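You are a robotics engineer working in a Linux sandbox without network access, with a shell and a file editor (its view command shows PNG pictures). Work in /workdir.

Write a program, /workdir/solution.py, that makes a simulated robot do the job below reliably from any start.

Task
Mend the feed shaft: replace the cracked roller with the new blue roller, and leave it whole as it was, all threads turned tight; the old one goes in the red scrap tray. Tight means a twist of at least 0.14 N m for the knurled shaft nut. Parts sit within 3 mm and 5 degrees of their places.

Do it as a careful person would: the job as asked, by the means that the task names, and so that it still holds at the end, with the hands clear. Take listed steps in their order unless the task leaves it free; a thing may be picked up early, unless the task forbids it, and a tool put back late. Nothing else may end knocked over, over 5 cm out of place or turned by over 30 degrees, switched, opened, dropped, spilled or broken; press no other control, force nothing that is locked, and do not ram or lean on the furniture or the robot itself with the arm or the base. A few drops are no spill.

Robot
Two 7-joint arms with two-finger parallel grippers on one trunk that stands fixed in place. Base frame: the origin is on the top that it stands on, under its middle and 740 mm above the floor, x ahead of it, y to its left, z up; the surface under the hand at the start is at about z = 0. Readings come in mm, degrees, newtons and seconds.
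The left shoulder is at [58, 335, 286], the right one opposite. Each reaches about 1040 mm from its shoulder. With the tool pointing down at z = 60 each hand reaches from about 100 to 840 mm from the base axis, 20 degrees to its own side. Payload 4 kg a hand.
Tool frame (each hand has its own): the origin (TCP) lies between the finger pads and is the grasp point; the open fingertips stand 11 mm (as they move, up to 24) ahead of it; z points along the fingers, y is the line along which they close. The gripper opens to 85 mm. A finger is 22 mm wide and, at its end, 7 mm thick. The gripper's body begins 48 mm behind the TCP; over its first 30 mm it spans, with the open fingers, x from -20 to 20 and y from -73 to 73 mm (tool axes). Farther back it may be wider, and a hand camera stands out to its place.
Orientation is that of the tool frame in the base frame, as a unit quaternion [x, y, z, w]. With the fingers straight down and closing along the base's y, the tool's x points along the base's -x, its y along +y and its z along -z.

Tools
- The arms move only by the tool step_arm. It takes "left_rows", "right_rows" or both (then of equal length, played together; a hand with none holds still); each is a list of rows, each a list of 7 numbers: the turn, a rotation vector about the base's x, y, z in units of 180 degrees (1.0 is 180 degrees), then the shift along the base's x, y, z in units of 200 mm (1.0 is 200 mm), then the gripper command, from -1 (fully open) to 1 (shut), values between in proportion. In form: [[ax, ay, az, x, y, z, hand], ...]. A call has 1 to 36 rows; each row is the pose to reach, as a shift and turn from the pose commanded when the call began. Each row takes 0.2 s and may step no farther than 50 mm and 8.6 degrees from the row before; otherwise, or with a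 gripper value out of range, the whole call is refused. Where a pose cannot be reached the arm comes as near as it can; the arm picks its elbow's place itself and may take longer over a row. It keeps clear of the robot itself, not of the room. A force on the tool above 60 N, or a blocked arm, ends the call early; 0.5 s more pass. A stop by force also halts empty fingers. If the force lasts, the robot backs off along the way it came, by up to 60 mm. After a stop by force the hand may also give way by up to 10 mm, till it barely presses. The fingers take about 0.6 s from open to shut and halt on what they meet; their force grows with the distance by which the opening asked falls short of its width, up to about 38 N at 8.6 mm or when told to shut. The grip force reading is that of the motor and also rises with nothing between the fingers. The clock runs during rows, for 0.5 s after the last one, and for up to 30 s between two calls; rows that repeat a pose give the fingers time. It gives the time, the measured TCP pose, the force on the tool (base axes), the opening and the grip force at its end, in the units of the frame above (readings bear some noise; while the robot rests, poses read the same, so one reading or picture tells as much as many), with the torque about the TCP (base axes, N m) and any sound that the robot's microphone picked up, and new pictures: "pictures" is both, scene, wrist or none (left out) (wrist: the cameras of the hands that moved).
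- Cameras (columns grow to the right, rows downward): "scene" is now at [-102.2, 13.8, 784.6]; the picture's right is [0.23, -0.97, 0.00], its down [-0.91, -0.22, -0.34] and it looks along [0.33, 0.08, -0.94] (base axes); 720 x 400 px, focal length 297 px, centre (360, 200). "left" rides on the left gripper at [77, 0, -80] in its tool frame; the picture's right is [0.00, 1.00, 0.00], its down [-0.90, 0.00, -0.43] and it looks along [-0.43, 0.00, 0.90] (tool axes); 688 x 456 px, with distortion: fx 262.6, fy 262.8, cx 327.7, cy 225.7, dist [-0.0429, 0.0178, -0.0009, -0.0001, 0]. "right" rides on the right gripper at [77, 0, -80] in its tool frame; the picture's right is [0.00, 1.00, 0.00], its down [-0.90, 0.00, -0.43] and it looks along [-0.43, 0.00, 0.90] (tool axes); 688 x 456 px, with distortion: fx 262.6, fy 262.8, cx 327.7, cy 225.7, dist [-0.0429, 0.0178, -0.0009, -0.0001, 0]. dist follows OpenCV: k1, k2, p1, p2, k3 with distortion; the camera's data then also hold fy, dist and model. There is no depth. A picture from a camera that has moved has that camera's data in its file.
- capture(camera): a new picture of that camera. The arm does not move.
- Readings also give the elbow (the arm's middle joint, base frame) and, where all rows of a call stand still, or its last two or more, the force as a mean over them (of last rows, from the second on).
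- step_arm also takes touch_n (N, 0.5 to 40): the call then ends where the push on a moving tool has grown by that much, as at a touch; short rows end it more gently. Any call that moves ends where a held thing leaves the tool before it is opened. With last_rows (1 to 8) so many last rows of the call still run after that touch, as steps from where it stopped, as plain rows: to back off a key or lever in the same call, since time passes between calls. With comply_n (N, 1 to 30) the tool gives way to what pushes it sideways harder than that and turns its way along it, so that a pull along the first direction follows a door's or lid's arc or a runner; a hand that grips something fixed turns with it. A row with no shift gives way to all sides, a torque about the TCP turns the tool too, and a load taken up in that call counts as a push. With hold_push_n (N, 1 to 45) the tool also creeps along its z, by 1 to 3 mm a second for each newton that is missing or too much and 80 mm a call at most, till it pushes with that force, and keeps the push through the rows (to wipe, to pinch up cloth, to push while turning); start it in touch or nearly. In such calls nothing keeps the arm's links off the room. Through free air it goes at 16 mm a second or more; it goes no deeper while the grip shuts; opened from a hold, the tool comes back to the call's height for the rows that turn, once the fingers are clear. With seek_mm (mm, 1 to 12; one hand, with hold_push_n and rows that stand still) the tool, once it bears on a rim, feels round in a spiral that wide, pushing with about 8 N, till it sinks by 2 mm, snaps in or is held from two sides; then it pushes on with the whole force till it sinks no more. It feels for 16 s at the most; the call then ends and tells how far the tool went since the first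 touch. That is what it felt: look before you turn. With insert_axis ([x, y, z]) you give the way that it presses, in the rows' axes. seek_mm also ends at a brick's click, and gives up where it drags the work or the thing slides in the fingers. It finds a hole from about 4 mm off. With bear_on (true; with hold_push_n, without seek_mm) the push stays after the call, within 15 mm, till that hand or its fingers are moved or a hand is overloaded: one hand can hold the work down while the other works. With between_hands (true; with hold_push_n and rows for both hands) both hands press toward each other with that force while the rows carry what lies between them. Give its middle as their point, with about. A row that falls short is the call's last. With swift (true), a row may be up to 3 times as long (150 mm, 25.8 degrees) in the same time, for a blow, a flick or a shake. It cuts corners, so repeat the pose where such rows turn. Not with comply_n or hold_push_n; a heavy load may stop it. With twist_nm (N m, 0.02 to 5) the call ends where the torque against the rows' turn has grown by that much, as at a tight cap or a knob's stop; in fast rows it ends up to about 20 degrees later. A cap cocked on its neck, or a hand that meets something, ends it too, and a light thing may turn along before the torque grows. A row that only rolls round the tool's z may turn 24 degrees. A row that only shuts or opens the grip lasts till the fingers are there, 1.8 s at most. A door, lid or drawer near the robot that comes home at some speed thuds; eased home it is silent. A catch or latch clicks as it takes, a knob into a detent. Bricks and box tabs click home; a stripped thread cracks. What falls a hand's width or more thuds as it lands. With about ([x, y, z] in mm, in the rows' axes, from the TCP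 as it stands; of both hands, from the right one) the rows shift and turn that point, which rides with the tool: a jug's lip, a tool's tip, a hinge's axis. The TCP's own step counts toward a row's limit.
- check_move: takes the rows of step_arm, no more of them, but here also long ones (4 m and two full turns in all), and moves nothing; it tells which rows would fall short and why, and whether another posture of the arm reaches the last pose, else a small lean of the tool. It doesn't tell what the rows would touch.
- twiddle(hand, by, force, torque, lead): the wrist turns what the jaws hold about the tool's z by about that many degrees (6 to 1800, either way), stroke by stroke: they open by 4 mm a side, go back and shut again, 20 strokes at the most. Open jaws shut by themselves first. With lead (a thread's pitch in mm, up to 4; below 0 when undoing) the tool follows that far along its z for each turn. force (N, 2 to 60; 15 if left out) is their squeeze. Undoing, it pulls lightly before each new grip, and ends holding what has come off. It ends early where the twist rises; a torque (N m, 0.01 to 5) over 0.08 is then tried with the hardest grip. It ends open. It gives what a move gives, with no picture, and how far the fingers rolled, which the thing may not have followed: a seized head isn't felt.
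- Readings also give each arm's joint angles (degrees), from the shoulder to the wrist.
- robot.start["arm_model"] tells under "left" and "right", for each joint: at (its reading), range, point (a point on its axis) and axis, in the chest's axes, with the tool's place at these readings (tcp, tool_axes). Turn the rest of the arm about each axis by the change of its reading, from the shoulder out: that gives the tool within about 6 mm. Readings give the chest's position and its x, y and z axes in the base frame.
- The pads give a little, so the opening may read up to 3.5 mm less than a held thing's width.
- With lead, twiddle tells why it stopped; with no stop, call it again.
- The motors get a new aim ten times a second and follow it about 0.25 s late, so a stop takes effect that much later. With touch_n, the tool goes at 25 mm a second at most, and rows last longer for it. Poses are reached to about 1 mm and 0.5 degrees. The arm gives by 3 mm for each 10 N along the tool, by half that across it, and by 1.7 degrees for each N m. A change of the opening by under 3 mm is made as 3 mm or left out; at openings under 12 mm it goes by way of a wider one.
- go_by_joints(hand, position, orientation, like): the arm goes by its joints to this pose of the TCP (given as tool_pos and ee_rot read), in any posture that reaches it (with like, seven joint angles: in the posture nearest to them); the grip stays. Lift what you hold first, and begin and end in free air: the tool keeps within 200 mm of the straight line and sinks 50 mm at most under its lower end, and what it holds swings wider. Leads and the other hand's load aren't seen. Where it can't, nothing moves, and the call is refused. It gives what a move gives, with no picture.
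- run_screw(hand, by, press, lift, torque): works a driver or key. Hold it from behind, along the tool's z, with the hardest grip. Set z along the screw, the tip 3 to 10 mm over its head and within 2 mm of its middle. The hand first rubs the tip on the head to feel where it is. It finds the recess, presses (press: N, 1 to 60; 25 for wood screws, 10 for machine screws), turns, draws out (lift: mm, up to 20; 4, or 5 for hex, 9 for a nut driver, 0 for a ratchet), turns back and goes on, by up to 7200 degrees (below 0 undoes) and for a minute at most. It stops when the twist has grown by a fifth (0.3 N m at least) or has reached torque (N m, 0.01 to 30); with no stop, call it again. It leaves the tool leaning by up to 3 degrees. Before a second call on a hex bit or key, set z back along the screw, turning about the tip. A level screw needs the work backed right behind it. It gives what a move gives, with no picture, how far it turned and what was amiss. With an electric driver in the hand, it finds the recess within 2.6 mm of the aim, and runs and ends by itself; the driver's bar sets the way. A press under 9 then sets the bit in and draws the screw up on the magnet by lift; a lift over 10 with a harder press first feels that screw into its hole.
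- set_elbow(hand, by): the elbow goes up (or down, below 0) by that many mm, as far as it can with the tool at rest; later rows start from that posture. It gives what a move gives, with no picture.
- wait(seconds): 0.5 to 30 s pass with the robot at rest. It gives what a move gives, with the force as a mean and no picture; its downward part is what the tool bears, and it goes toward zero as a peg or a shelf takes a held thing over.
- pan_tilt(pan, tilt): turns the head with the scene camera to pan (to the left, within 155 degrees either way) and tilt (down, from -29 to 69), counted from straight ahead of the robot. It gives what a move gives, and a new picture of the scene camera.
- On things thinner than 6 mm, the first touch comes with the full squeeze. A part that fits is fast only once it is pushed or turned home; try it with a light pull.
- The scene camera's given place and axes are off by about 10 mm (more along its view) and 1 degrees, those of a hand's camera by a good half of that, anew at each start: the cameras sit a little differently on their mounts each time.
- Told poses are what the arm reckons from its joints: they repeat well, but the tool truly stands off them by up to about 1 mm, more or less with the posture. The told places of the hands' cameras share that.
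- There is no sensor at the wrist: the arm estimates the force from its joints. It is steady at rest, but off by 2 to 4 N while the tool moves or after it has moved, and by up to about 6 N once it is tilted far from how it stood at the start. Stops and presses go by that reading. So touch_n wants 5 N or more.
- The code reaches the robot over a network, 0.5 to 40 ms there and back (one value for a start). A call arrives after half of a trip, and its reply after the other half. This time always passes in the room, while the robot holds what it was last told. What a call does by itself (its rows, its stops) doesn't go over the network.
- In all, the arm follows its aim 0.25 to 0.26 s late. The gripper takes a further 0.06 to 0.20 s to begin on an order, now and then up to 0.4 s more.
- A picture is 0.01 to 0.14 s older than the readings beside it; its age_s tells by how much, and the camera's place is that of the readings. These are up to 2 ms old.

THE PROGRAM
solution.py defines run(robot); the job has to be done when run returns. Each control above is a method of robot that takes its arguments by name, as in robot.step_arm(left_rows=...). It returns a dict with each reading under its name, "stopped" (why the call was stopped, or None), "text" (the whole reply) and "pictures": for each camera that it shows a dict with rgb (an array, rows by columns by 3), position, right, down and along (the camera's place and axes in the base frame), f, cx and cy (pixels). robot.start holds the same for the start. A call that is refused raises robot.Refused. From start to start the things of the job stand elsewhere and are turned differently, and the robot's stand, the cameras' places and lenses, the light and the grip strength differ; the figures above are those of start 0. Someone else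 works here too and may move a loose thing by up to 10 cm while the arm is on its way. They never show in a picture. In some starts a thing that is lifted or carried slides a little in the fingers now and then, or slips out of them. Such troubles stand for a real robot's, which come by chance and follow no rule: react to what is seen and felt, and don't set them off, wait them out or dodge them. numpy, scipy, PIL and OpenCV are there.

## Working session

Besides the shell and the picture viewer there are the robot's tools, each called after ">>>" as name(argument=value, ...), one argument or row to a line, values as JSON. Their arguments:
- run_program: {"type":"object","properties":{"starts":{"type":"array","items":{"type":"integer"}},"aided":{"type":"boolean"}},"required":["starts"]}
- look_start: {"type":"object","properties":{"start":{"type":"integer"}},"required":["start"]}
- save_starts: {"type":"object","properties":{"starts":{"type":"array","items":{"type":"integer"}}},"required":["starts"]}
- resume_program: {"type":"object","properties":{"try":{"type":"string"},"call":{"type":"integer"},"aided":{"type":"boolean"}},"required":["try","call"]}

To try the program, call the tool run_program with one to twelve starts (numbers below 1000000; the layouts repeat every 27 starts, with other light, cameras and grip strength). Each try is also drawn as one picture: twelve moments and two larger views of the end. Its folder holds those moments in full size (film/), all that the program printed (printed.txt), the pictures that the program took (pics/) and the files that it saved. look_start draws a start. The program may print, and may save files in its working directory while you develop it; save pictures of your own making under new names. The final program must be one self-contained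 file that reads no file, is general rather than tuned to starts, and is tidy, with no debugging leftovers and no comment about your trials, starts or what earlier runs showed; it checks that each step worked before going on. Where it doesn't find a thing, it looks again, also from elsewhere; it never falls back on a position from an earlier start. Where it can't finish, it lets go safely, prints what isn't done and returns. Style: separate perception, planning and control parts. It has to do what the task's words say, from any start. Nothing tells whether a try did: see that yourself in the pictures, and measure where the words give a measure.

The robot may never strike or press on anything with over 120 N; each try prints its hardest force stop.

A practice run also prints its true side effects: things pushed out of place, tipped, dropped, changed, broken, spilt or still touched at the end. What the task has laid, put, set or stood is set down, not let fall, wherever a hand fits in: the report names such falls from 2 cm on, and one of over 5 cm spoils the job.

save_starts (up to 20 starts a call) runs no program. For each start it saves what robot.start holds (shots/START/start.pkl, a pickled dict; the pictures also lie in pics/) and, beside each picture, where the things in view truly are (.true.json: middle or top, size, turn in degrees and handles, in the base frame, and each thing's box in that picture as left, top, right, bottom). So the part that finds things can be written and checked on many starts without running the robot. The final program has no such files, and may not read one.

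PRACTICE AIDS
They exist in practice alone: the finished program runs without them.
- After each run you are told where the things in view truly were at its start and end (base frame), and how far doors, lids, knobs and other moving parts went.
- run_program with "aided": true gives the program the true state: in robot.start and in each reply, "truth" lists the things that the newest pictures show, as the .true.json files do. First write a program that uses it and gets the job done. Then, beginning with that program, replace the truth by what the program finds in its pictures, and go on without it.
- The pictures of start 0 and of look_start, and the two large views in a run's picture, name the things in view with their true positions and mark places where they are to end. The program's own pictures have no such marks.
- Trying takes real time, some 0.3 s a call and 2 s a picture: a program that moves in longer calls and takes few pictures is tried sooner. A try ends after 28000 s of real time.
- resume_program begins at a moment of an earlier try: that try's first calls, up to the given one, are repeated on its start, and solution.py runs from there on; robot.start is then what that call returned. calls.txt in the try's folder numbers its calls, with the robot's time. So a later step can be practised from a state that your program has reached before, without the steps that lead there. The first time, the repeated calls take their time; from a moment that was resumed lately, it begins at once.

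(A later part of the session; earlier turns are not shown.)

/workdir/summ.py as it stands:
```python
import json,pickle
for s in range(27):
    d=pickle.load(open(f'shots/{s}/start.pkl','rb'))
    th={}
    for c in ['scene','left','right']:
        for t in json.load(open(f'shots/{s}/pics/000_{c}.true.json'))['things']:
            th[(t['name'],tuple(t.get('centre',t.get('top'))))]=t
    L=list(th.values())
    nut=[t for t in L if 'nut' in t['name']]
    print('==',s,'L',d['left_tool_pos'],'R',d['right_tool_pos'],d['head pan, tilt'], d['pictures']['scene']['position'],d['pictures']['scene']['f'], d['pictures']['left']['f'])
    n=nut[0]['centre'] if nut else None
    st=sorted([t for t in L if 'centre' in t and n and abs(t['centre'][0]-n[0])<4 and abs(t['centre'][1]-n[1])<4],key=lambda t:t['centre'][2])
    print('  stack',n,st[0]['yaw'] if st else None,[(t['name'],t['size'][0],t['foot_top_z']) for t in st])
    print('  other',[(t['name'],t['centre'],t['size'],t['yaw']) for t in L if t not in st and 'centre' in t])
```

```bash
cd /workdir; python3 summ.py | cut -c1-420; python3 dev/feas.py
```

```text
== 0 L [316.8, 441.7, 459.3] R [375.0, 17.0, 363.9] [13.4, 70.0] [-102.2   13.8  784.6] 297.0 262.6
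  stack [151.0, 127.0, 177.0] -86.0 [('drive gear', 42.0, [36.0, 46.0]), ('short spacer', 16.0, [46.0, 62.0]), ('cracked roller', 30.0, [62.0, 86.0]), ('long spacer', 16.0, [86.0, 120.0]), ('blue roller', 30.0, [120.0, 144.0]), ('brass bush', 18.0, [144.0, 158.0]), ('belt pulley', 34.0, [158.0, 170.0]), ('knurled shaft nut', 28.0, [171.0, 183.0])]
  other [('blue roller', [81.0, 168.0, 12.0], [30.0, 30.0, 24.0], -177.0), ('leaflet', [454.0, 252.0, 133.0], [420.0, 193.0, 265.0], -86.0), ('red scrap tray', [212.0, -159.0, 15.0], [130.0, 100.0, 30.0], -86.0)]
== 1 L [373.6, 504.3, 416.4] R [373.3, 51.9, 388.0] [27.4, 68.8] [-105.5   28.2  785.9] 301.8 262.6
  stack [170.0, 186.0, 177.0] -95.0 [('drive gear', 42.0, [36.0, 46.0]), ('short spacer', 16.0, [46.0, 62.0]), ('cracked roller', 30.0, [62.0, 86.0]), ('long spacer', 16.0, [86.0, 120.0]), ('blue roller', 30.0, [120.0, 144.0]), ('belt pulley', 34.0, [158.0, 170.0]), ('knurled shaft nut', 28.0, [171.0, 183.0])]
  other [('blue roller', [261.0, 76.0, 12.0], [30.0, 30.0, 24.0], -146.0), ('leaflet', [445.0, 72.0, 133.0], [420.0, 193.0, 265.0], -81.0)]
== 2 L [411.2, 473.4, 391.7] R [376.5, -12.9, 371.1] [-12.0, 68.8] [-100.   -12.8  785.9] 291.3 262.6
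  stack [181.0, 114.0, 177.0] -95.0 [('drive gear', 42.0, [36.0, 46.0]), ('cracked roller', 30.0, [62.0, 86.0]), ('long spacer', 16.0, [86.0, 120.0]), ('blue roller', 30.0, [120.0, 144.0]), ('belt pulley', 34.0, [158.0, 170.0]), ('knurled shaft nut', 28.0, [171.0, 183.0])]
  other [('blue roller', [81.0, 73.0, 12.0], [30.0, 30.0, 24.0], 90.0), ('leaflet', [489.0, 90.0, 133.0], [420.0, 193.0, 265.0], -103.0), ('red scrap tray', [183.0, -53.0, 15.0], [130.0, 100.0, 30.0], 117.0)]
== 3 L [382.7, 385.6, 450.0] R [375.0, -32.7, 393.9] [30.2, 61.1] [-97.3  36.5 794.9] 272.3 262.6
  stack [142.0, 143.0, 177.0] -84.0 [('drive gear', 42.0, [36.0, 46.0]), ('cracked roller', 30.0, [62.0, 86.0]), ('blue roller', 30.0, [120.0, 144.0]), ('belt pulley', 34.0, [158.0, 170.0]), ('knurled shaft nut', 28.0, [171.0, 183.0])]
  other [('blue roller', [208.0, 34.0, 12.0], [30.0, 30.0, 24.0], -153.0), ('leaflet', [444.0, 275.0, 133.0], [420.0, 193.0, 265.0], -74.0), ('red scrap tray', [213.0, -141.0, 15.0], [130.0, 100.0, 30.0], -84.0)]
== 4 L [323.0, 481.1, 424.6] R [370.0, 68.2, 414.2] [8.6, 68.1] [-98.2   9.2 786.6] 286.9 262.6
  stack [159.0, 143.0, 177.0] -85.0 [('drive gear', 42.0, [36.0, 46.0]), ('short spacer', 16.0, [46.0, 62.0]), ('cracked roller', 30.0, [62.0, 86.0]), ('long spacer', 16.0, [86.0, 120.0]), ('blue roller', 30.0, [120.0, 144.0]), ('brass bush', 18.0, [144.0, 158.0]), ('belt pulley', 34.0, [158.0, 170.0]), ('knurled shaft nut', 28.0, [171.0, 183.0])]
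  other [('blue roller', [170.0, 232.0, 12.0], [30.0, 30.0, 24.0], 154.0), ('leaflet', [505.0, 61.0, 133.0], [420.0, 193.0, 265.0], -85.0)]
== 5 L [339.7, 160.7, 452.4] R [356.0, -121.2, 408.9] [-25.4, 68.8] [-104.5  -26.4  785.9] 265.7 262.6
  stack [141.0, 55.0, 177.0] -94.0 [('drive gear', 42.0, [36.0, 46.0]), ('cracked roller', 30.0, [62.0, 86.0]), ('long spacer', 16.0, [86.0, 120.0]), ('blue roller', 30.0, [120.0, 144.0]), ('belt pulley', 34.0, [158.0, 170.0]), ('knurled shaft nut', 28.0, [171.0, 183.0])]
  other [('blue roller', [200.0, 20.0, 12.0], [30.0, 30.0, 24.0], -103.0), ('leaflet', [436.0, 16.0, 133.0], [420.0, 193.0, 265.0], -89.0)]
== 6 L [351.7, 132.6, 388.4] R [347.2, -143.8, 458.7] [-24.1, 62.6] [-95.6 -28.8 793. ] 276.6 262.6
  stack [118.0, 84.0, 177.0] -86.0 [('drive gear', 42.0, [36.0, 46.0]), ('cracked roller', 30.0, [62.0, 86.0]), ('blue roller', 30.0, [120.0, 144.0]), ('belt pulley', 34.0, [158.0, 170.0]), ('knurled shaft nut', 28.0, [171.0, 183.0])]
  other [('blue roller', [172.0, -26.0, 12.0], [30.0, 30.0, 24.0], 27.0), ('leaflet', [427.0, 78.0, 133.0], [420.0, 193.0, 265.0], -93.0)]
== 7 L [362.4, 532.0, 367.5] R [376.2, 2.1, 341.5] [14.6, 69.1] [-101.1   15.4  785.6] 289.4 262.6
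  stack [143.0, 171.0, 177.0] -89.0 [('drive gear', 42.0, [36.0, 46.0]), ('cracked roller', 30.0, [62.0, 86.0]), ('blue roller', 30.0, [120.0, 144.0]), ('belt pulley', 34.0, [158.0, 170.0]), ('knurled shaft nut', 28.0, [171.0, 183.0])]
  other [('blue roller', [261.0, 171.0, 12.0], [30.0, 30.0, 24.0], -4.0), ('leaflet', [454.0, 162.0, 133.0], [420.0, 193.0, 265.0], -92.0), ('red scrap tray', [191.0, -117.0, 15.0], [130.0, 100.0, 30.0], -89.0)]
== 8 L [332.5, 429.6, 452.5] R [374.9, 28.6, 341.7] [0.3, 67.1] [-9.610e+01  3.000e-01  7.877e+02] 265.7 262.6
  stack [68.0, 152.0, 177.0] -92.0 [('drive gear', 42.0, [36.0, 46.0]), ('cracked roller', 30.0, [62.0, 86.0]), ('blue roller', 30.0, [120.0, 144.0]), ('belt pulley', 34.0, [158.0, 170.0]), ('knurled shaft nut', 28.0, [171.0, 183.0])]
  other [('blue roller', [105.0, -15.0, 12.0], [30.0, 30.0, 24.0], 24.0), ('leaflet', [359.0, 31.0, 133.0], [420.0, 193.0, 265.0], -110.0)]
== 9 L [283.7, 246.9, 445.2] R [376.6, -1.6, 450.3] [-16.0, 68.3] [-100.3  -17.1  786.4] 280.3 262.6
  stack [145.0, 95.0, 177.0] -90.0 [('drive gear', 42.0, [36.0, 46.0]), ('cracked roller', 30.0, [62.0, 86.0]), ('long spacer', 16.0, [86.0, 120.0]), ('blue roller', 30.0, [120.0, 144.0]), ('belt pulley', 34.0, [158.0, 170.0]), ('knurled shaft nut', 28.0, [171.0, 183.0])]
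  other [('blue roller', [196.0, 165.0, 12.0], [30.0, 30.0, 24.0], 51.0), ('leaflet', [466.0, 80.0, 133.0], [420.0, 193.0, 265.0], -98.0)]
== 10 L [399.0, 483.6, 385.4] R [376.2, -10.3, 341.7] [1.4, 60.5] [-86.6   1.7 795.6] 263.6 262.6
  stack [170.0, 152.0, 177.0] -92.0 [('drive gear', 42.0, [36.0, 46.0]), ('cracked roller', 30.0, [62.0, 86.0]), ('blue roller', 30.0, [120.0, 144.0]), ('belt pulley', 34.0, [158.0, 170.0]), ('knurled shaft nut', 28.0, [171.0, 183.0])]
  other [('blue roller', [116.0, 27.0, 12.0], [30.0, 30.0, 24.0], 159.0), ('leaflet', [486.0, 61.0, 133.0], [420.0, 193.0, 265.0], -101.0), ('red scrap tray', [201.0, -139.0, 15.0], [130.0, 100.0, 30.0], -92.0)]
== 11 L [312.4, 208.9, 408.3] R [366.4, -87.8, 422.0] [3.4, 71.5] [-103.     3.4  783.1] 256.0 262.6
  stack [184.0, 103.0, 177.0] -96.0 [('drive gear', 42.0, [36.0, 46.0]), ('cracked roller', 30.0, [62.0, 86.0]), ('long spacer', 16.0, [86.0, 120.0]), ('blue roller', 30.0, [120.0, 144.0]), ('belt pulley', 34.0, [158.0, 170.0]), ('knurled shaft nut', 28.0, [171.0, 183.0])]
  other [('blue roller', [49.0, -90.0, 12.0], [30.0, 30.0, 24.0], -126.0), ('leaflet', [490.0, -59.0, 133.0], [420.0, 193.0, 265.0], -110.0), ('red scrap tray', [207.0, -55.0, 15.0], [130.0, 100.0, 30.0], -35.0)]
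== 12 L [316.3, 203.1, 450.7] R [362.2, -101.3, 385.5] [-4.9, 71.1] [-102.4   -4.9  783.5] 238.7 262.6
  stack [148.0, 121.0, 177.0] -87.0 [('drive gear', 42.0, [36.0, 46.0]), ('cracked roller', 30.0, [62.0, 86.0]), ('blue roller', 30.0, [120.0, 144.0]), ('belt pulley', 34.0, [158.0, 170.0]), ('knurled shaft nut', 28.0, [171.0, 183.0])]
  other [('blue roller', [36.0, -89.0, 12.0], [30.0, 30.0, 24.0], -78.0), ('leaflet', [430.0, 117.0, 133.0], [420.0, 193.0, 265.0], -78.0), ('red scrap tray', [202.0, -167.0, 15.0], [130.0, 100.0, 30.0], -87.0)]
== 13 L [280.1, 251.4, 454.9] R [375.6, -12.2, 445.6] [-27.0, 61.4] [-95.6 -32.8 794.5] 287.2 262.6
  stack [163.0, 161.0, 177.0] -87.0 [('drive gear', 42.0, [36.0, 46.0]), ('cracked roller', 30.0, [62.0, 86.0]), ('blue roller', 30.0, [120.0, 144.0]), ('belt pulley', 34.0, [158.0, 170.0]), ('knurled shaft nut', 28.0, [171.0, 183.0])]
  other [('blue roller', [184.0, -13.0, 12.0], [30.0, 30.0, 24.0], -123.0), ('leaflet', [421.0, 214.0, 133.0], [420.0, 193.0, 265.0], -88.0)]
== 14 L [428.1, 457.9, 370.7] R [376.0, 14.0, 341.4] [8.2, 66.1] [-95.3   9.4 788.9] 295.5 262.6
  stack [117.0, 214.0, 177.0] -84.0 [('drive gear', 42.0, [36.0, 46.0]), ('cracked roller', 30.0, [62.0, 86.0]), ('blue roller', 30.0, [120.0, 144.0]), ('belt pulley', 34.0, [158.0, 170.0]), ('knurled shaft nut', 28.0, [171.0, 183.0])]
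  other [('blue roller', [25.0, 106.0, 12.0], [30.0, 30.0, 24.0], -76.0), ('leaflet', [386.0, 370.0, 133.0], [420.0, 193.0, 265.0], -85.0), ('red scrap tray', [186.0, -71.0, 15.0], [130.0, 100.0, 30.0], -84.0)]
== 15 L [391.0, 490.2, 379.9] R [376.0, 9.8, 341.9] [9.0, 64.9] [-93.5  10.5 790.2] 302.7 262.6
  stack [194.0, 208.0, 177.0] -97.0 [('drive gear', 42.0, [36.0, 46.0]), ('short spacer', 16.0, [46.0, 62.0]), ('cracked roller', 30.0, [62.0, 86.0]), ('long spacer', 16.0, [86.0, 120.0]), ('blue roller', 30.0, [120.0, 144.0]), ('belt pulley', 34.0, [158.0, 170.0]), ('knurled shaft nut', 28.0, [171.0, 183.0])]
  other [('blue roller', [91.0, -21.0, 12.0], [30.0, 30.0, 24.0], -95.0), ('leaflet', [491.0, 200.0, 133.0], [420.0, 193.0, 265.0], -97.0), ('red scrap tray', [200.0, -85.0, 15.0], [130.0, 100.0, 30.0], -97.0)]
== 16 L [372.4, 396.5, 409.7] R [374.7, 34.2, 341.5] [-18.9, 68.8] [-101.9  -19.9  785.9] 239.5 262.6
  stack [77.0, 162.0, 177.0] -85.0 [('drive gear', 42.0, [36.0, 46.0]), ('cracked roller', 30.0, [62.0, 86.0]), ('blue roller', 30.0, [120.0, 144.0]), ('belt pulley', 34.0, [158.0, 170.0]), ('knurled shaft nut', 28.0, [171.0, 183.0])]
  other [('blue roller', [81.0, 42.0, 12.0], [30.0, 30.0, 24.0], -105.0), ('leaflet', [256.0, 315.0, 133.0], [420.0, 193.0, 265.0], -81.0), ('red scrap tray', [142.0, -123.0, 15.0], [130.0, 100.0, 30.0], -85.0)]
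== 17 L [331.6, 430.6, 422.8] R [375.2, 26.7, 409.9] [36.5, 68.8] [-109.7   37.2  783. ] 265.4 262.6
  stack [116.0, 100.0, 177.0] -90.0 [('drive gear', 42.0, [36.0, 46.0]), ('short spacer', 16.0, [46.0, 62.0]), ('cracked roller', 30.0, [62.0, 86.0]), ('blue roller', 30.0, [120.0, 144.0]), ('belt pulley', 34.0, [158.0, 170.0]), ('knurled shaft nut', 28.0, [171.0, 183.0])]
  other [('blue roller', [218.0, 83.0, 12.0], [30.0, 30.0, 24.0], 21.0), ('leaflet', [369.0, 185.0, 133.0], [420.0, 193.0, 265.0], -89.0)]
== 18 L [452.2, -82.2, 371.2] R [368.7, -442.5, 385.3] [-77.3, 52.4] [-141.6  -81.9  806.8] 244.9 262.6
  stack [173.0, -267.0, 177.0] -46.0 [('drive gear', 42.0, [36.0, 46.0]), ('cracked roller', 30.0, [62.0, 86.0]), ('long spacer', 16.0, [86.0, 120.0]), ('blue roller', 30.0, [120.0, 144.0]), ('belt pulley', 34.0, [158.0, 170.0]), ('knurled shaft nut', 28.0, [171.0, 183.0])]
  other [('blue roller', [211.0, -526.0, 12.0], [30.0, 30.0, 24.0], 150.0), ('leaflet', [359.0, -18.0, 133.0], [420.0, 193.0, 265.0], -31.0), ('red scrap tray', [286.0, -350.0, 15.0], [130.0, 100.0, 30.0], -48.0)]
== 19 L [369.3, -72.3, 402.2] R [308.3, -447.5, 429.6] [-46.2, 61.8] [-110.4  -51.7  794. ] 307.7 262.6
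  stack [116.0, -133.0, 177.0] -48.0 [('drive gear', 42.0, [36.0, 46.0]), ('short spacer', 16.0, [46.0, 62.0]), ('cracked roller', 30.0, [62.0, 86.0]), ('long spacer', 16.0, [86.0, 120.0]), ('blue roller', 30.0, [120.0, 144.0]), ('brass bush', 18.0, [144.0, 158.0]), ('belt pulley', 34.0, [158.0, 170.0]), ('knurled shaft nut', 28.0, [171.0, 183.0])]
  other [('blue roller', [151.0, -244.0, 12.0], [30.0, 30.0, 24.0], -21.0), ('leaflet', [353.0, -50.0, 133.0], [420.0, 193.0, 265.0], -55.0), ('red scrap tray', [247.0, -374.0, 15.0], [130.0, 100.0, 30.0], -63.0)]
== 20 L [344.7, 150.4, 402.1] R [346.0, -146.3, 449.6] [8.1, 71.6] [-103.7    8.   782.9] 291.8 262.6
  stack [155.0, -9.0, 177.0] -92.0 [('drive gear', 42.0, [36.0, 46.0]), ('cracked roller', 30.0, [62.0, 86.0]), ('long spacer', 16.0, [86.0, 120.0]), ('blue roller', 30.0, [120.0, 144.0]), ('belt pulley', 34.0, [158.0, 170.0]), ('knurled shaft nut', 28.0, [171.0, 183.0])]
  other [('blue roller', [146.0, 98.0, 12.0], [30.0, 30.0, 24.0], -141.0), ('leaflet', [451.0, 61.0, 133.0], [420.0, 193.0, 265.0], -86.0)]
== 21 L [354.9, 516.7, 392.8] R [375.7, 19.9, 410.9] [42.9, 62.4] [-108.2   48.2  793.2] 244.2 262.6
  stack [163.0, 216.0, 177.0] -90.0 [('drive gear', 42.0, [36.0, 46.0]), ('short spacer', 16.0, [46.0, 62.0]), ('cracked roller', 30.0, [62.0, 86.0]), ('long spacer', 16.0, [86.0, 120.0]), ('blue roller', 30.0, [120.0, 144.0]), ('belt pulley', 34.0, [158.0, 170.0]), ('knurled shaft nut', 28.0, [171.0, 183.0])]
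  other [('blue roller', [216.0, 86.0, 12.0], [30.0, 30.0, 24.0], -108.0), ('leaflet', [413.0, 165.0, 133.0], [420.0, 193.0, 265.0], -103.0), ('red scrap tray', [202.0, -75.0, 15.0], [130.0, 100.0, 30.0], -90.0)]
== 22 L [403.1, 220.7, 387.4] R [367.8, -77.1, 429.1] [-20.4, 65.8] [-98.3 -23.  789.2] 304.8 262.6
  stack [160.0, 100.0, 177.0] -90.0 [('drive gear', 42.0, [36.0, 46.0]), ('cracked roller', 30.0, [62.0, 86.0]), ('long spacer', 16.0, [86.0, 120.0]), ('blue roller', 30.0, [120.0, 144.0]), ('belt pulley', 34.0, [158.0, 170.0]), ('knurled shaft nut', 28.0, [171.0, 183.0])]
  other [('blue roller', [243.0, 54.0, 12.0], [30.0, 30.0, 24.0], -89.0), ('leaflet', [384.0, 120.0, 133.0], [420.0, 193.0, 265.0], -87.0)]
== 23 L [361.0, 406.5, 433.6] R [375.8, 4.8, 342.0] [13.5, 63.3] [-92.4  16.3 792.2] 294.7 262.6
  stack [129.0, 173.0, 177.0] -95.0 [('drive gear', 42.0, [36.0, 46.0]), ('cracked roller', 30.0, [62.0, 86.0]), ('blue roller', 30.0, [120.0, 144.0]), ('belt pulley', 34.0, [158.0, 170.0]), ('knurled shaft nut', 28.0, [171.0, 183.0])]
  other [('blue roller', [239.0, 171.0, 12.0], [30.0, 30.0, 24.0], 94.0), ('leaflet', [467.0, 62.0, 133.0], [420.0, 193.0, 265.0], -100.0), ('red scrap tray', [121.0, -11.0, 15.0], [130.0, 100.0, 30.0], 74.0)]
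== 24 L [421.1, 464.6, 382.5] R [376.0, -14.2, 382.0] [-36.2, 68.8] [-110.5  -36.3  785.9] 298.3 262.6
  stack [121.0, 96.0, 177.0] -94.0 [('drive gear', 42.0, [36.0, 46.0]), ('cracked roller', 30.0, [62.0, 86.0]), ('blue roller', 30.0, [120.0, 144.0]), ('belt pulley', 34.0, [158.0, 170.0]), ('knurled shaft nut', 28.0, [171.0, 183.0])]
  other [('blue roller', [222.0, 114.0, 12.0], [30.0, 30.0, 24.0], -165.0), ('leaflet', [423.0, 5.0, 133.0], [420.0, 193.0, 265.0], -110.0)]
== 25 L [341.9, 422.3, 422.1] R [374.1, 37.0, 392.7] [9.0, 68.4] [-98.8   9.7 786.4] 257.0 262.6
  stack [173.0, 168.0, 177.0] -91.0 [('drive gear', 42.0, [36.0, 46.0]), ('cracked roller', 30.0, [62.0, 86.0]), ('long spacer', 16.0, [86.0, 120.0]), ('blue roller', 30.0, [120.0, 144.0]), ('brass bush', 18.0, [144.0, 158.0]), ('belt pulley', 34.0, [158.0, 170.0]), ('knurled shaft nut', 28.0, [171.0, 183.0])]
  other [('blue roller', [101.0, 245.0, 12.0], [30.0, 30.0, 24.0], -20.0), ('leaflet', [354.0, 254.0, 133.0], [420.0, 193.0, 265.0], -84.0), ('red scrap tray', [207.0, -123.0, 15.0], [130.0, 100.0, 30.0], -91.0)]
== 26 L [363.6, 100.8, 398.9] R [321.8, -196.1, 438.2] [-2.8, 68.1] [-97.8  -3.  786.6] 295.8 262.6
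  stack [145.0, 72.0, 177.0] -85.0 [('drive gear', 42.0, [36.0, 46.0]), ('short spacer', 16.0, [46.0, 62.0]), ('cracked roller', 30.0, [62.0, 86.0]), ('long spacer', 16.0, [86.0, 120.0]), ('blue roller', 30.0, [120.0, 144.0]), ('brass bush', 18.0, [144.0, 158.0]), ('belt pulley', 34.0, [158.0, 170.0]), ('knurled shaft nut', 28.0, [171.0, 183.0])]
  other [('blue roller', [116.0, -127.0, 12.0], [30.0, 30.0, 24.0], -135.0), ('leaflet', [407.0, 192.0, 133.0], [420.0, 193.0, 265.0], -66.0), ('red scrap tray', [212.0, -213.0, 15.0], [130.0, 100.0, 30.0], -85.0)]
== 0 (151.0, 127.0) [81.0, 168.0] [212.0, -159.0]
   l |  o....o##############              |#############################  #####|   o..............                  |                                    |##......      ############### ######|
   r |##o....o ##################.....o###|######## ###########################|###o..... ............oo.     ...###|######o#  o.........o###o#oooo######|             ####################   |
== 1 (170.0, 186.0) [261.0, 76.0] [186.0, -106.0]
   l |    ##################              |                                    | #####ooo######o.......o##          |############################### ####|####.....#################### o....o|
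   r |######## #############        .....o|#######  #####################oo####|###### oo######o.......o#####.....##|######  ############################|              ################o.... |
== 2 (181.0, 114.0) [81.0, 73.0] [183.0, -53.0]
   l |  #...#################             |############################## #####|.....................              .|...........o..........ooooo  o......|.o#########################     ....|
   r |###...######################o...o###|#######  ###########################|.......    .............#o....oo....|........  .o..........oooooooo......|.            #################o.....|
== 3 (142.0, 143.0) [208.0, 34.0] [213.0, -141.0]
   l |  #.....#############               |#############################  #####|.....oooooooo############          .|#############################  #####|##o.....o    ################ ######|
   r |###..... ################   .....###|######## ###########################|.....     ooo###############.....oo.|######  ############################|             #####################  |
== 4 (159.0, 143.0) [170.0, 232.0] [224.0, -142.0]
   l |   oo..o##############              |#############################  #####|        ....ooo######               |                                    |##o.....#     ############### ######|
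   r |###oo..o ################   .....o##|######## ###########################|.oooo... ...ooo######           ....|oo##oo.. ...oo#############oo.......|             #####################  |
== 5 (141.0, 55.0) [200.0, 20.0] [141.0, -94.0]
   l |..........oo###########            o|############################  ######|.....ooooo#ooooooo######o          .|...oo...oo#####ooooo#oo...oo.  .....|oo###.....o###############oo .......|
   r |......    oo##################o....o|######## ###########################|....       ooooooo######oo..........|...oo.. oo#####ooooo#oo...oo........|               ###########oo........|
== 6 (118.0, 84.0) [172.0, -26.0] [178.0, -202.0]
   l |.........o...oo#######              |############################  ######|...oooooooooo#############       ...|...#########################  ooo...|#.....         ############# #######|
   r |........ o...oo############...o##oo.|########  ##########################|..           ##############o........|...#### #####################oooo...|               ################     |
== 7 (143.0, 171.0) [261.0, 171.0] [191.0, -117.0]
   l |    ##oo#############               |                                    |    ##########oo.....o###           |oo############################## ##o|###o.....#################### o...o#|
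   r |######oo ##############       ....o#|######## ####################ooo####|...o### ######oo.....         ......|oo##### ###########################o|              ################o...o |
== 8 (68.0, 152.0) [105.0, -15.0] [100.0, -139.0]
   l | ##........o######                  |                                    |................oooo....         ...|...........................  .......|####........o####...o#####o.......o#|
   r |###...... .o###########o..   ...####|######### ################ooo#######|...           ..oooo................|........ ...........................|                  ..o#####o.......o |
== 9 (145.0, 95.0) [196.0, 165.0] [184.0, -195.0]
   l | .......##############              |############################# ######|    .......oo##########             |                                    |#.....         #####################|
   r |#....... ##################o...o####|######## ###########################|o..........oo##########      ......o|#o.....  .o#########################|               #################    |
== 10 (170.0, 152.0) [116.0, 27.0] [201.0, -139.0]
   l |   ##oo###############              |############################## #####|.............oooo#####o           ..|.................ooooo...... .......|###......#   ################ #o#o##|
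   r |#####oo#################     .....##|#######  ###########################|.....        oooo#####o.............|........ ........ooooo..............|              #################o#o  |
== 11 (184.0, 103.0) [49.0, -90.0] [207.0, -55.0]
   l | #o...##################            |############################## #####|....o##......####o......... ........|......oo#####oo............ ........|.o##########################   o....|
   r |##o...#######################..o####|#######  ###########################|..                ..................|                                    |.           ###################o....|
== 12 (148.0, 121.0) [36.0, -89.0] [202.0, -167.0]
   l |  ......##############              |#############################  #####|....o##......##oo.........  ........|.......o#####oo...........  ........|##......      ######################|
   r |##...... ##################.....o###|######## ###########################|..                ..................|                                    |              ###################   |
== 13 (163.0, 161.0) [184.0, -13.0] [216.0, -127.0]
   l |   ##oo###############              |############################## #####|....ooooooooooo...ooo#####       ...|...oo##########oooooooo###### ###o..|###.....### ################# ######|
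   r |#####oo# ##############      .....o#|######## ###########################|...         ooo...ooo######o#o##....|...oo## #######oooooooo##########o..|             #####################  |
== 14 (117.0, 214.0) [25.0, 106.0] [186.0, -71.0]
   l |      ############                  |                                    |.................o                 o|                                    |o#####oo##################### o.....|
   r |..oo################oo          ....|oooooo##  ########oooooo............|......... .......oo##.........####oo|.ooo.....  ....o...oo##########ooo..|o            #################o.....|
== 15 (194.0, 208.0) [91.0, -21.0] [200.0, -85.0]
   l |      #################             |                                    |................o.......        ....|...........................  .......|o####o.o##################### #o....|
   r |o####################          .....|#######  ######################oo###|...            .o...................|........  ..........................|             ##################o....|
== 16 (77.0, 162.0) [81.0, 42.0] [142.0, -123.0]
   l |  #........#######                  |                                    |......................            ..|...........................  .......|####.......################# ......#|
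   r |###...... .############o.     ..o###|######### ###############oo..oo#####|......       .........ooo...........|........  ..........................|                ############o...... |
== 17 (116.0, 100.0) [218.0, 83.0] [151.0, -39.0]
   l |o........o#ooo#######               |############################  ######| ...ooooooooo...........o           |.o############oo##############  oo..|......o###################      ....|
   r |o........o#ooo############o....####o|########  ##########################|....ooo ooooo...........o#####oo....|.o##### ######oo################oo..|..            #############o........|
== 18 (173.0, -267.0) [211.0, -526.0] [286.0, -350.0]
   l |....              ########## #o.....|..........oooooo###########o oooo...|                                    |                                    |.                     ####### ##o...|
   r |               #############        |                                    |   ####################o            |                                    |        ####################        |
== 19 (116.0, -133.0) [151.0, -244.0] [247.0, -374.0]
   l |####o......o###############o.......#|###########################  #######|.....           o#########o. .......|...............ooo########## o...o..|                      #########.....|
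   r |                ###########o....... |#######  ###########################|                  ########o.        |                                    |         #################          |
== 20 (155.0, -9.0) [146.0, 98.0] [187.0, -141.0]
   l |...ooooooo###############        ...|############################  ######| ............o########              |                                    |###......o  ##################oooo##|
   r |...         ###############oooooo...|#######  ###########################|o....... ....o#############.....o###|###....o ..o########################|              ################oooo  |
== 21 (163.0, 216.0) [216.0, 86.0] [202.0, -75.0]
   l |      ###############               |                                    | ....oooooooo........o##            |##############################  ####|o#####oo##########.....###### #o....|
   r |o####### ############           ....|######## ##################oo......o|o....oo ooooo........o#####.....o###|####### ############################|             #####.....########o....|
== 22 (160.0, 100.0) [243.0, 54.0] [201.0, -190.0]
   l | o.....################             |#############################  #####|.oo#########o............o          |oo###########################o  ...o|#......        ######o##############|
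   r |#o.....#####################...o####|#######  ###########################|.oo### #####o............o##oo......|oo####  #####################ooo...o|              #######o##########    |
== 23 (129.0, 173.0) [239.0, 171.0] [121.0, -11.0]
   l |   #ooooo###########                |                                    |    #####################           |                                    |..........oo###########o         ...|
   r |####oooo ##############       ....o#|########  ##################o..o####|...o### #############         ......|.o##### ##########################o.|...           #########oo...........|
== 24 (121.0, 96.0) [222.0, 114.0] [122.0, -85.0]
   l |o........#oooo########              |############################  ######|  ...###################            |...o##########################  ###o|..o##o....o############oo... .......|
   r |o....... #oooo############o....####o|######## ###########################|.....## #####################....#..|...o### ###########################o|.              ########oo...........|
== 25 (173.0, 168.0) [101.0, 245.0] [207.0, -123.0]
   l |    ##################              |##############################  ####|                                    |                                    |###o....o#################### #oooo#|
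   r |######## ##############       ....o#|#######  ###########################|.......oooo..........            ...|........  ..........................|             ##################oooo |
== 26 (145.0, 72.0) [116.0, -127.0] [212.0, -213.0]
   l |.......oooo############             |############################# ######|####........ooooooooo..oooo. ......#|###oooooo############oooooo  ..o####|......          ####################|
   r |.......o oo#################oo##oooo|######## ###########################|                 oooo..oooo........ |                                    |              #################     |
```

```bash
cd /workdir; cat dev/mont.py dev/mc.py; python3 dev/mont.py pics/m.png 3 0.9 shots/{0,1,2,3,4,5,6,7,8,9,10,11}/pics/000_scene.png; python3 dev/mont.py pics/m2.png 3 0.9 shots/{12,13,14,15,16,17,18,19,20,21,22,23,24,25,26}/pics/000_scene.png; cat shots/0/pics/000_scene.true.json | head -c 3000; ls runs
```

```text
import sys,cv2,numpy as np
out=sys.argv[1]; cols=int(sys.argv[2]); sc=float(sys.argv[3]); fs=sys.argv[4:]
ims=[]
for f in fs:
    crop=None
    if ':' in f: f,c=f.split(':'); crop=list(map(int,c.split(',')))
    im=cv2.imread(f)
    if crop: im=im[crop[1]:crop[3],crop[0]:crop[2]]
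    im=cv2.resize(im,None,fx=sc,fy=sc,interpolation=cv2.INTER_CUBIC if sc>1 else cv2.INTER_AREA)
    cv2.putText(im,f.split('/')[-1][:-4],(3,14),0,0.45,(0,255,255),1)
    ims.append(im)
h=max(i.shape[0] for i in ims); w=max(i.shape[1] for i in ims)
ims=[cv2.copyMakeBorder(i,0,h-i.shape[0],0,w-i.shape[1],0) for i in ims]
while len(ims)%cols: ims.append(np.zeros_like(ims[0]))
cv2.imwrite(out,np.vstack([np.hstack(ims[i:i+cols]) for i in range(0,len(ims),cols)]))
import sys,subprocess; sys.path.insert(0,'dev')
from util import *
run,cols,sc,crop=sys.argv[1:5]; L=runlog(run); fs=[]
for n in sys.argv[5:]:
    for f in L[int(n)]['files'].values(): fs.append(f+('' if crop=='-' else ':'+crop))
subprocess.run(['python3','dev/mont.py','pics/m.png',cols,sc]+fs)
{"time_s": 0.0, "things": [{"name": "drive gear", "centre": [151.0, 127.0, 41.0], "size": [42.0, 42.0, 10.0], "yaw": -86.0, "tilt": 0, "foot_top_z": [36.0, 46.0], "box": [329, 191, 345, 204]}, {"name": "short spacer", "centre": [151.0, 127.0, 54.0], "size": [16.0, 16.0, 16.0], "yaw": -86.0, "tilt": 0, "foot_top_z": [46.0, 62.0]}, {"name": "blue roller", "centre": [81.0, 168.0, 12.0], "size": [30.0, 30.0, 24.0], "yaw": -177.0, "tilt": 0, "foot_top_z": [0.0, 24.0], "box": [310, 214, 323, 227]}, {"name": "long spacer", "centre": [151.0, 127.0, 103.0], "size": [16.0, 16.0, 34.0], "yaw": -86.0, "tilt": 0, "foot_top_z": [86.0, 120.0]}, {"name": "blue roller", "centre": [151.0, 127.0, 132.0], "size": [30.0, 30.0, 24.0], "yaw": -86.0, "tilt": 0, "foot_top_z": [120.0, 144.0], "box": [329, 182, 341, 191]}, {"name": "brass bush", "centre": [151.0, 127.0, 151.0], "size": [18.0, 18.0, 14.0], "yaw": -86.0, "tilt": 0, "foot_top_z": [144.0, 158.0]}, {"name": "belt pulley", "centre": [151.0, 127.0, 164.0], "size": [34.0, 34.0, 12.0], "yaw": -86.0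, "tilt": 0, "foot_top_z": [158.0, 170.0], "box": [326, 173, 341, 186]}, {"name": "knurled shaft nut", "centre": [151.0, 127.0, 177.0], "size": [28.0, 28.0, 12.0], "yaw": -86.0, "tilt": 0, "foot_top_z": [171.0, 183.0], "box": [327, 170, 340, 183]}, {"name": "cracked roller", "centre": [151.0, 127.0, 74.0], "size": [30.0, 30.0, 24.0], "yaw": -86.0, "tilt": 0, "foot_top_z": [62.0, 86.0], "box": [330, 188, 342, 199]}, {"name": "feed scrap", "top": [212.0, -159.0, 4.0], "size": [124.0, 94.0], "yaw": -86.0}, {"name": "leaflet", "centre": [454.0, 252.0, 133.0], "size": [420.0, 193.0, 265.0], "yaw": -86.0, "tilt": 0, "foot_top_z": [0.0, 265.0], "box": [230, 3, 405, 139]}, {"name": "red scrap tray", "centre": [212.0, -159.0, 15.0], "size": [130.0, 100.0, 30.0], "yaw": -86.0, "tilt": 0, "foot_top_z": [0.0, 30.0], "box": [418, 180, 470, 223]}]}003_start0
004_start0
005_start0
006_start0
006_start27
006_start54
007_start0
```

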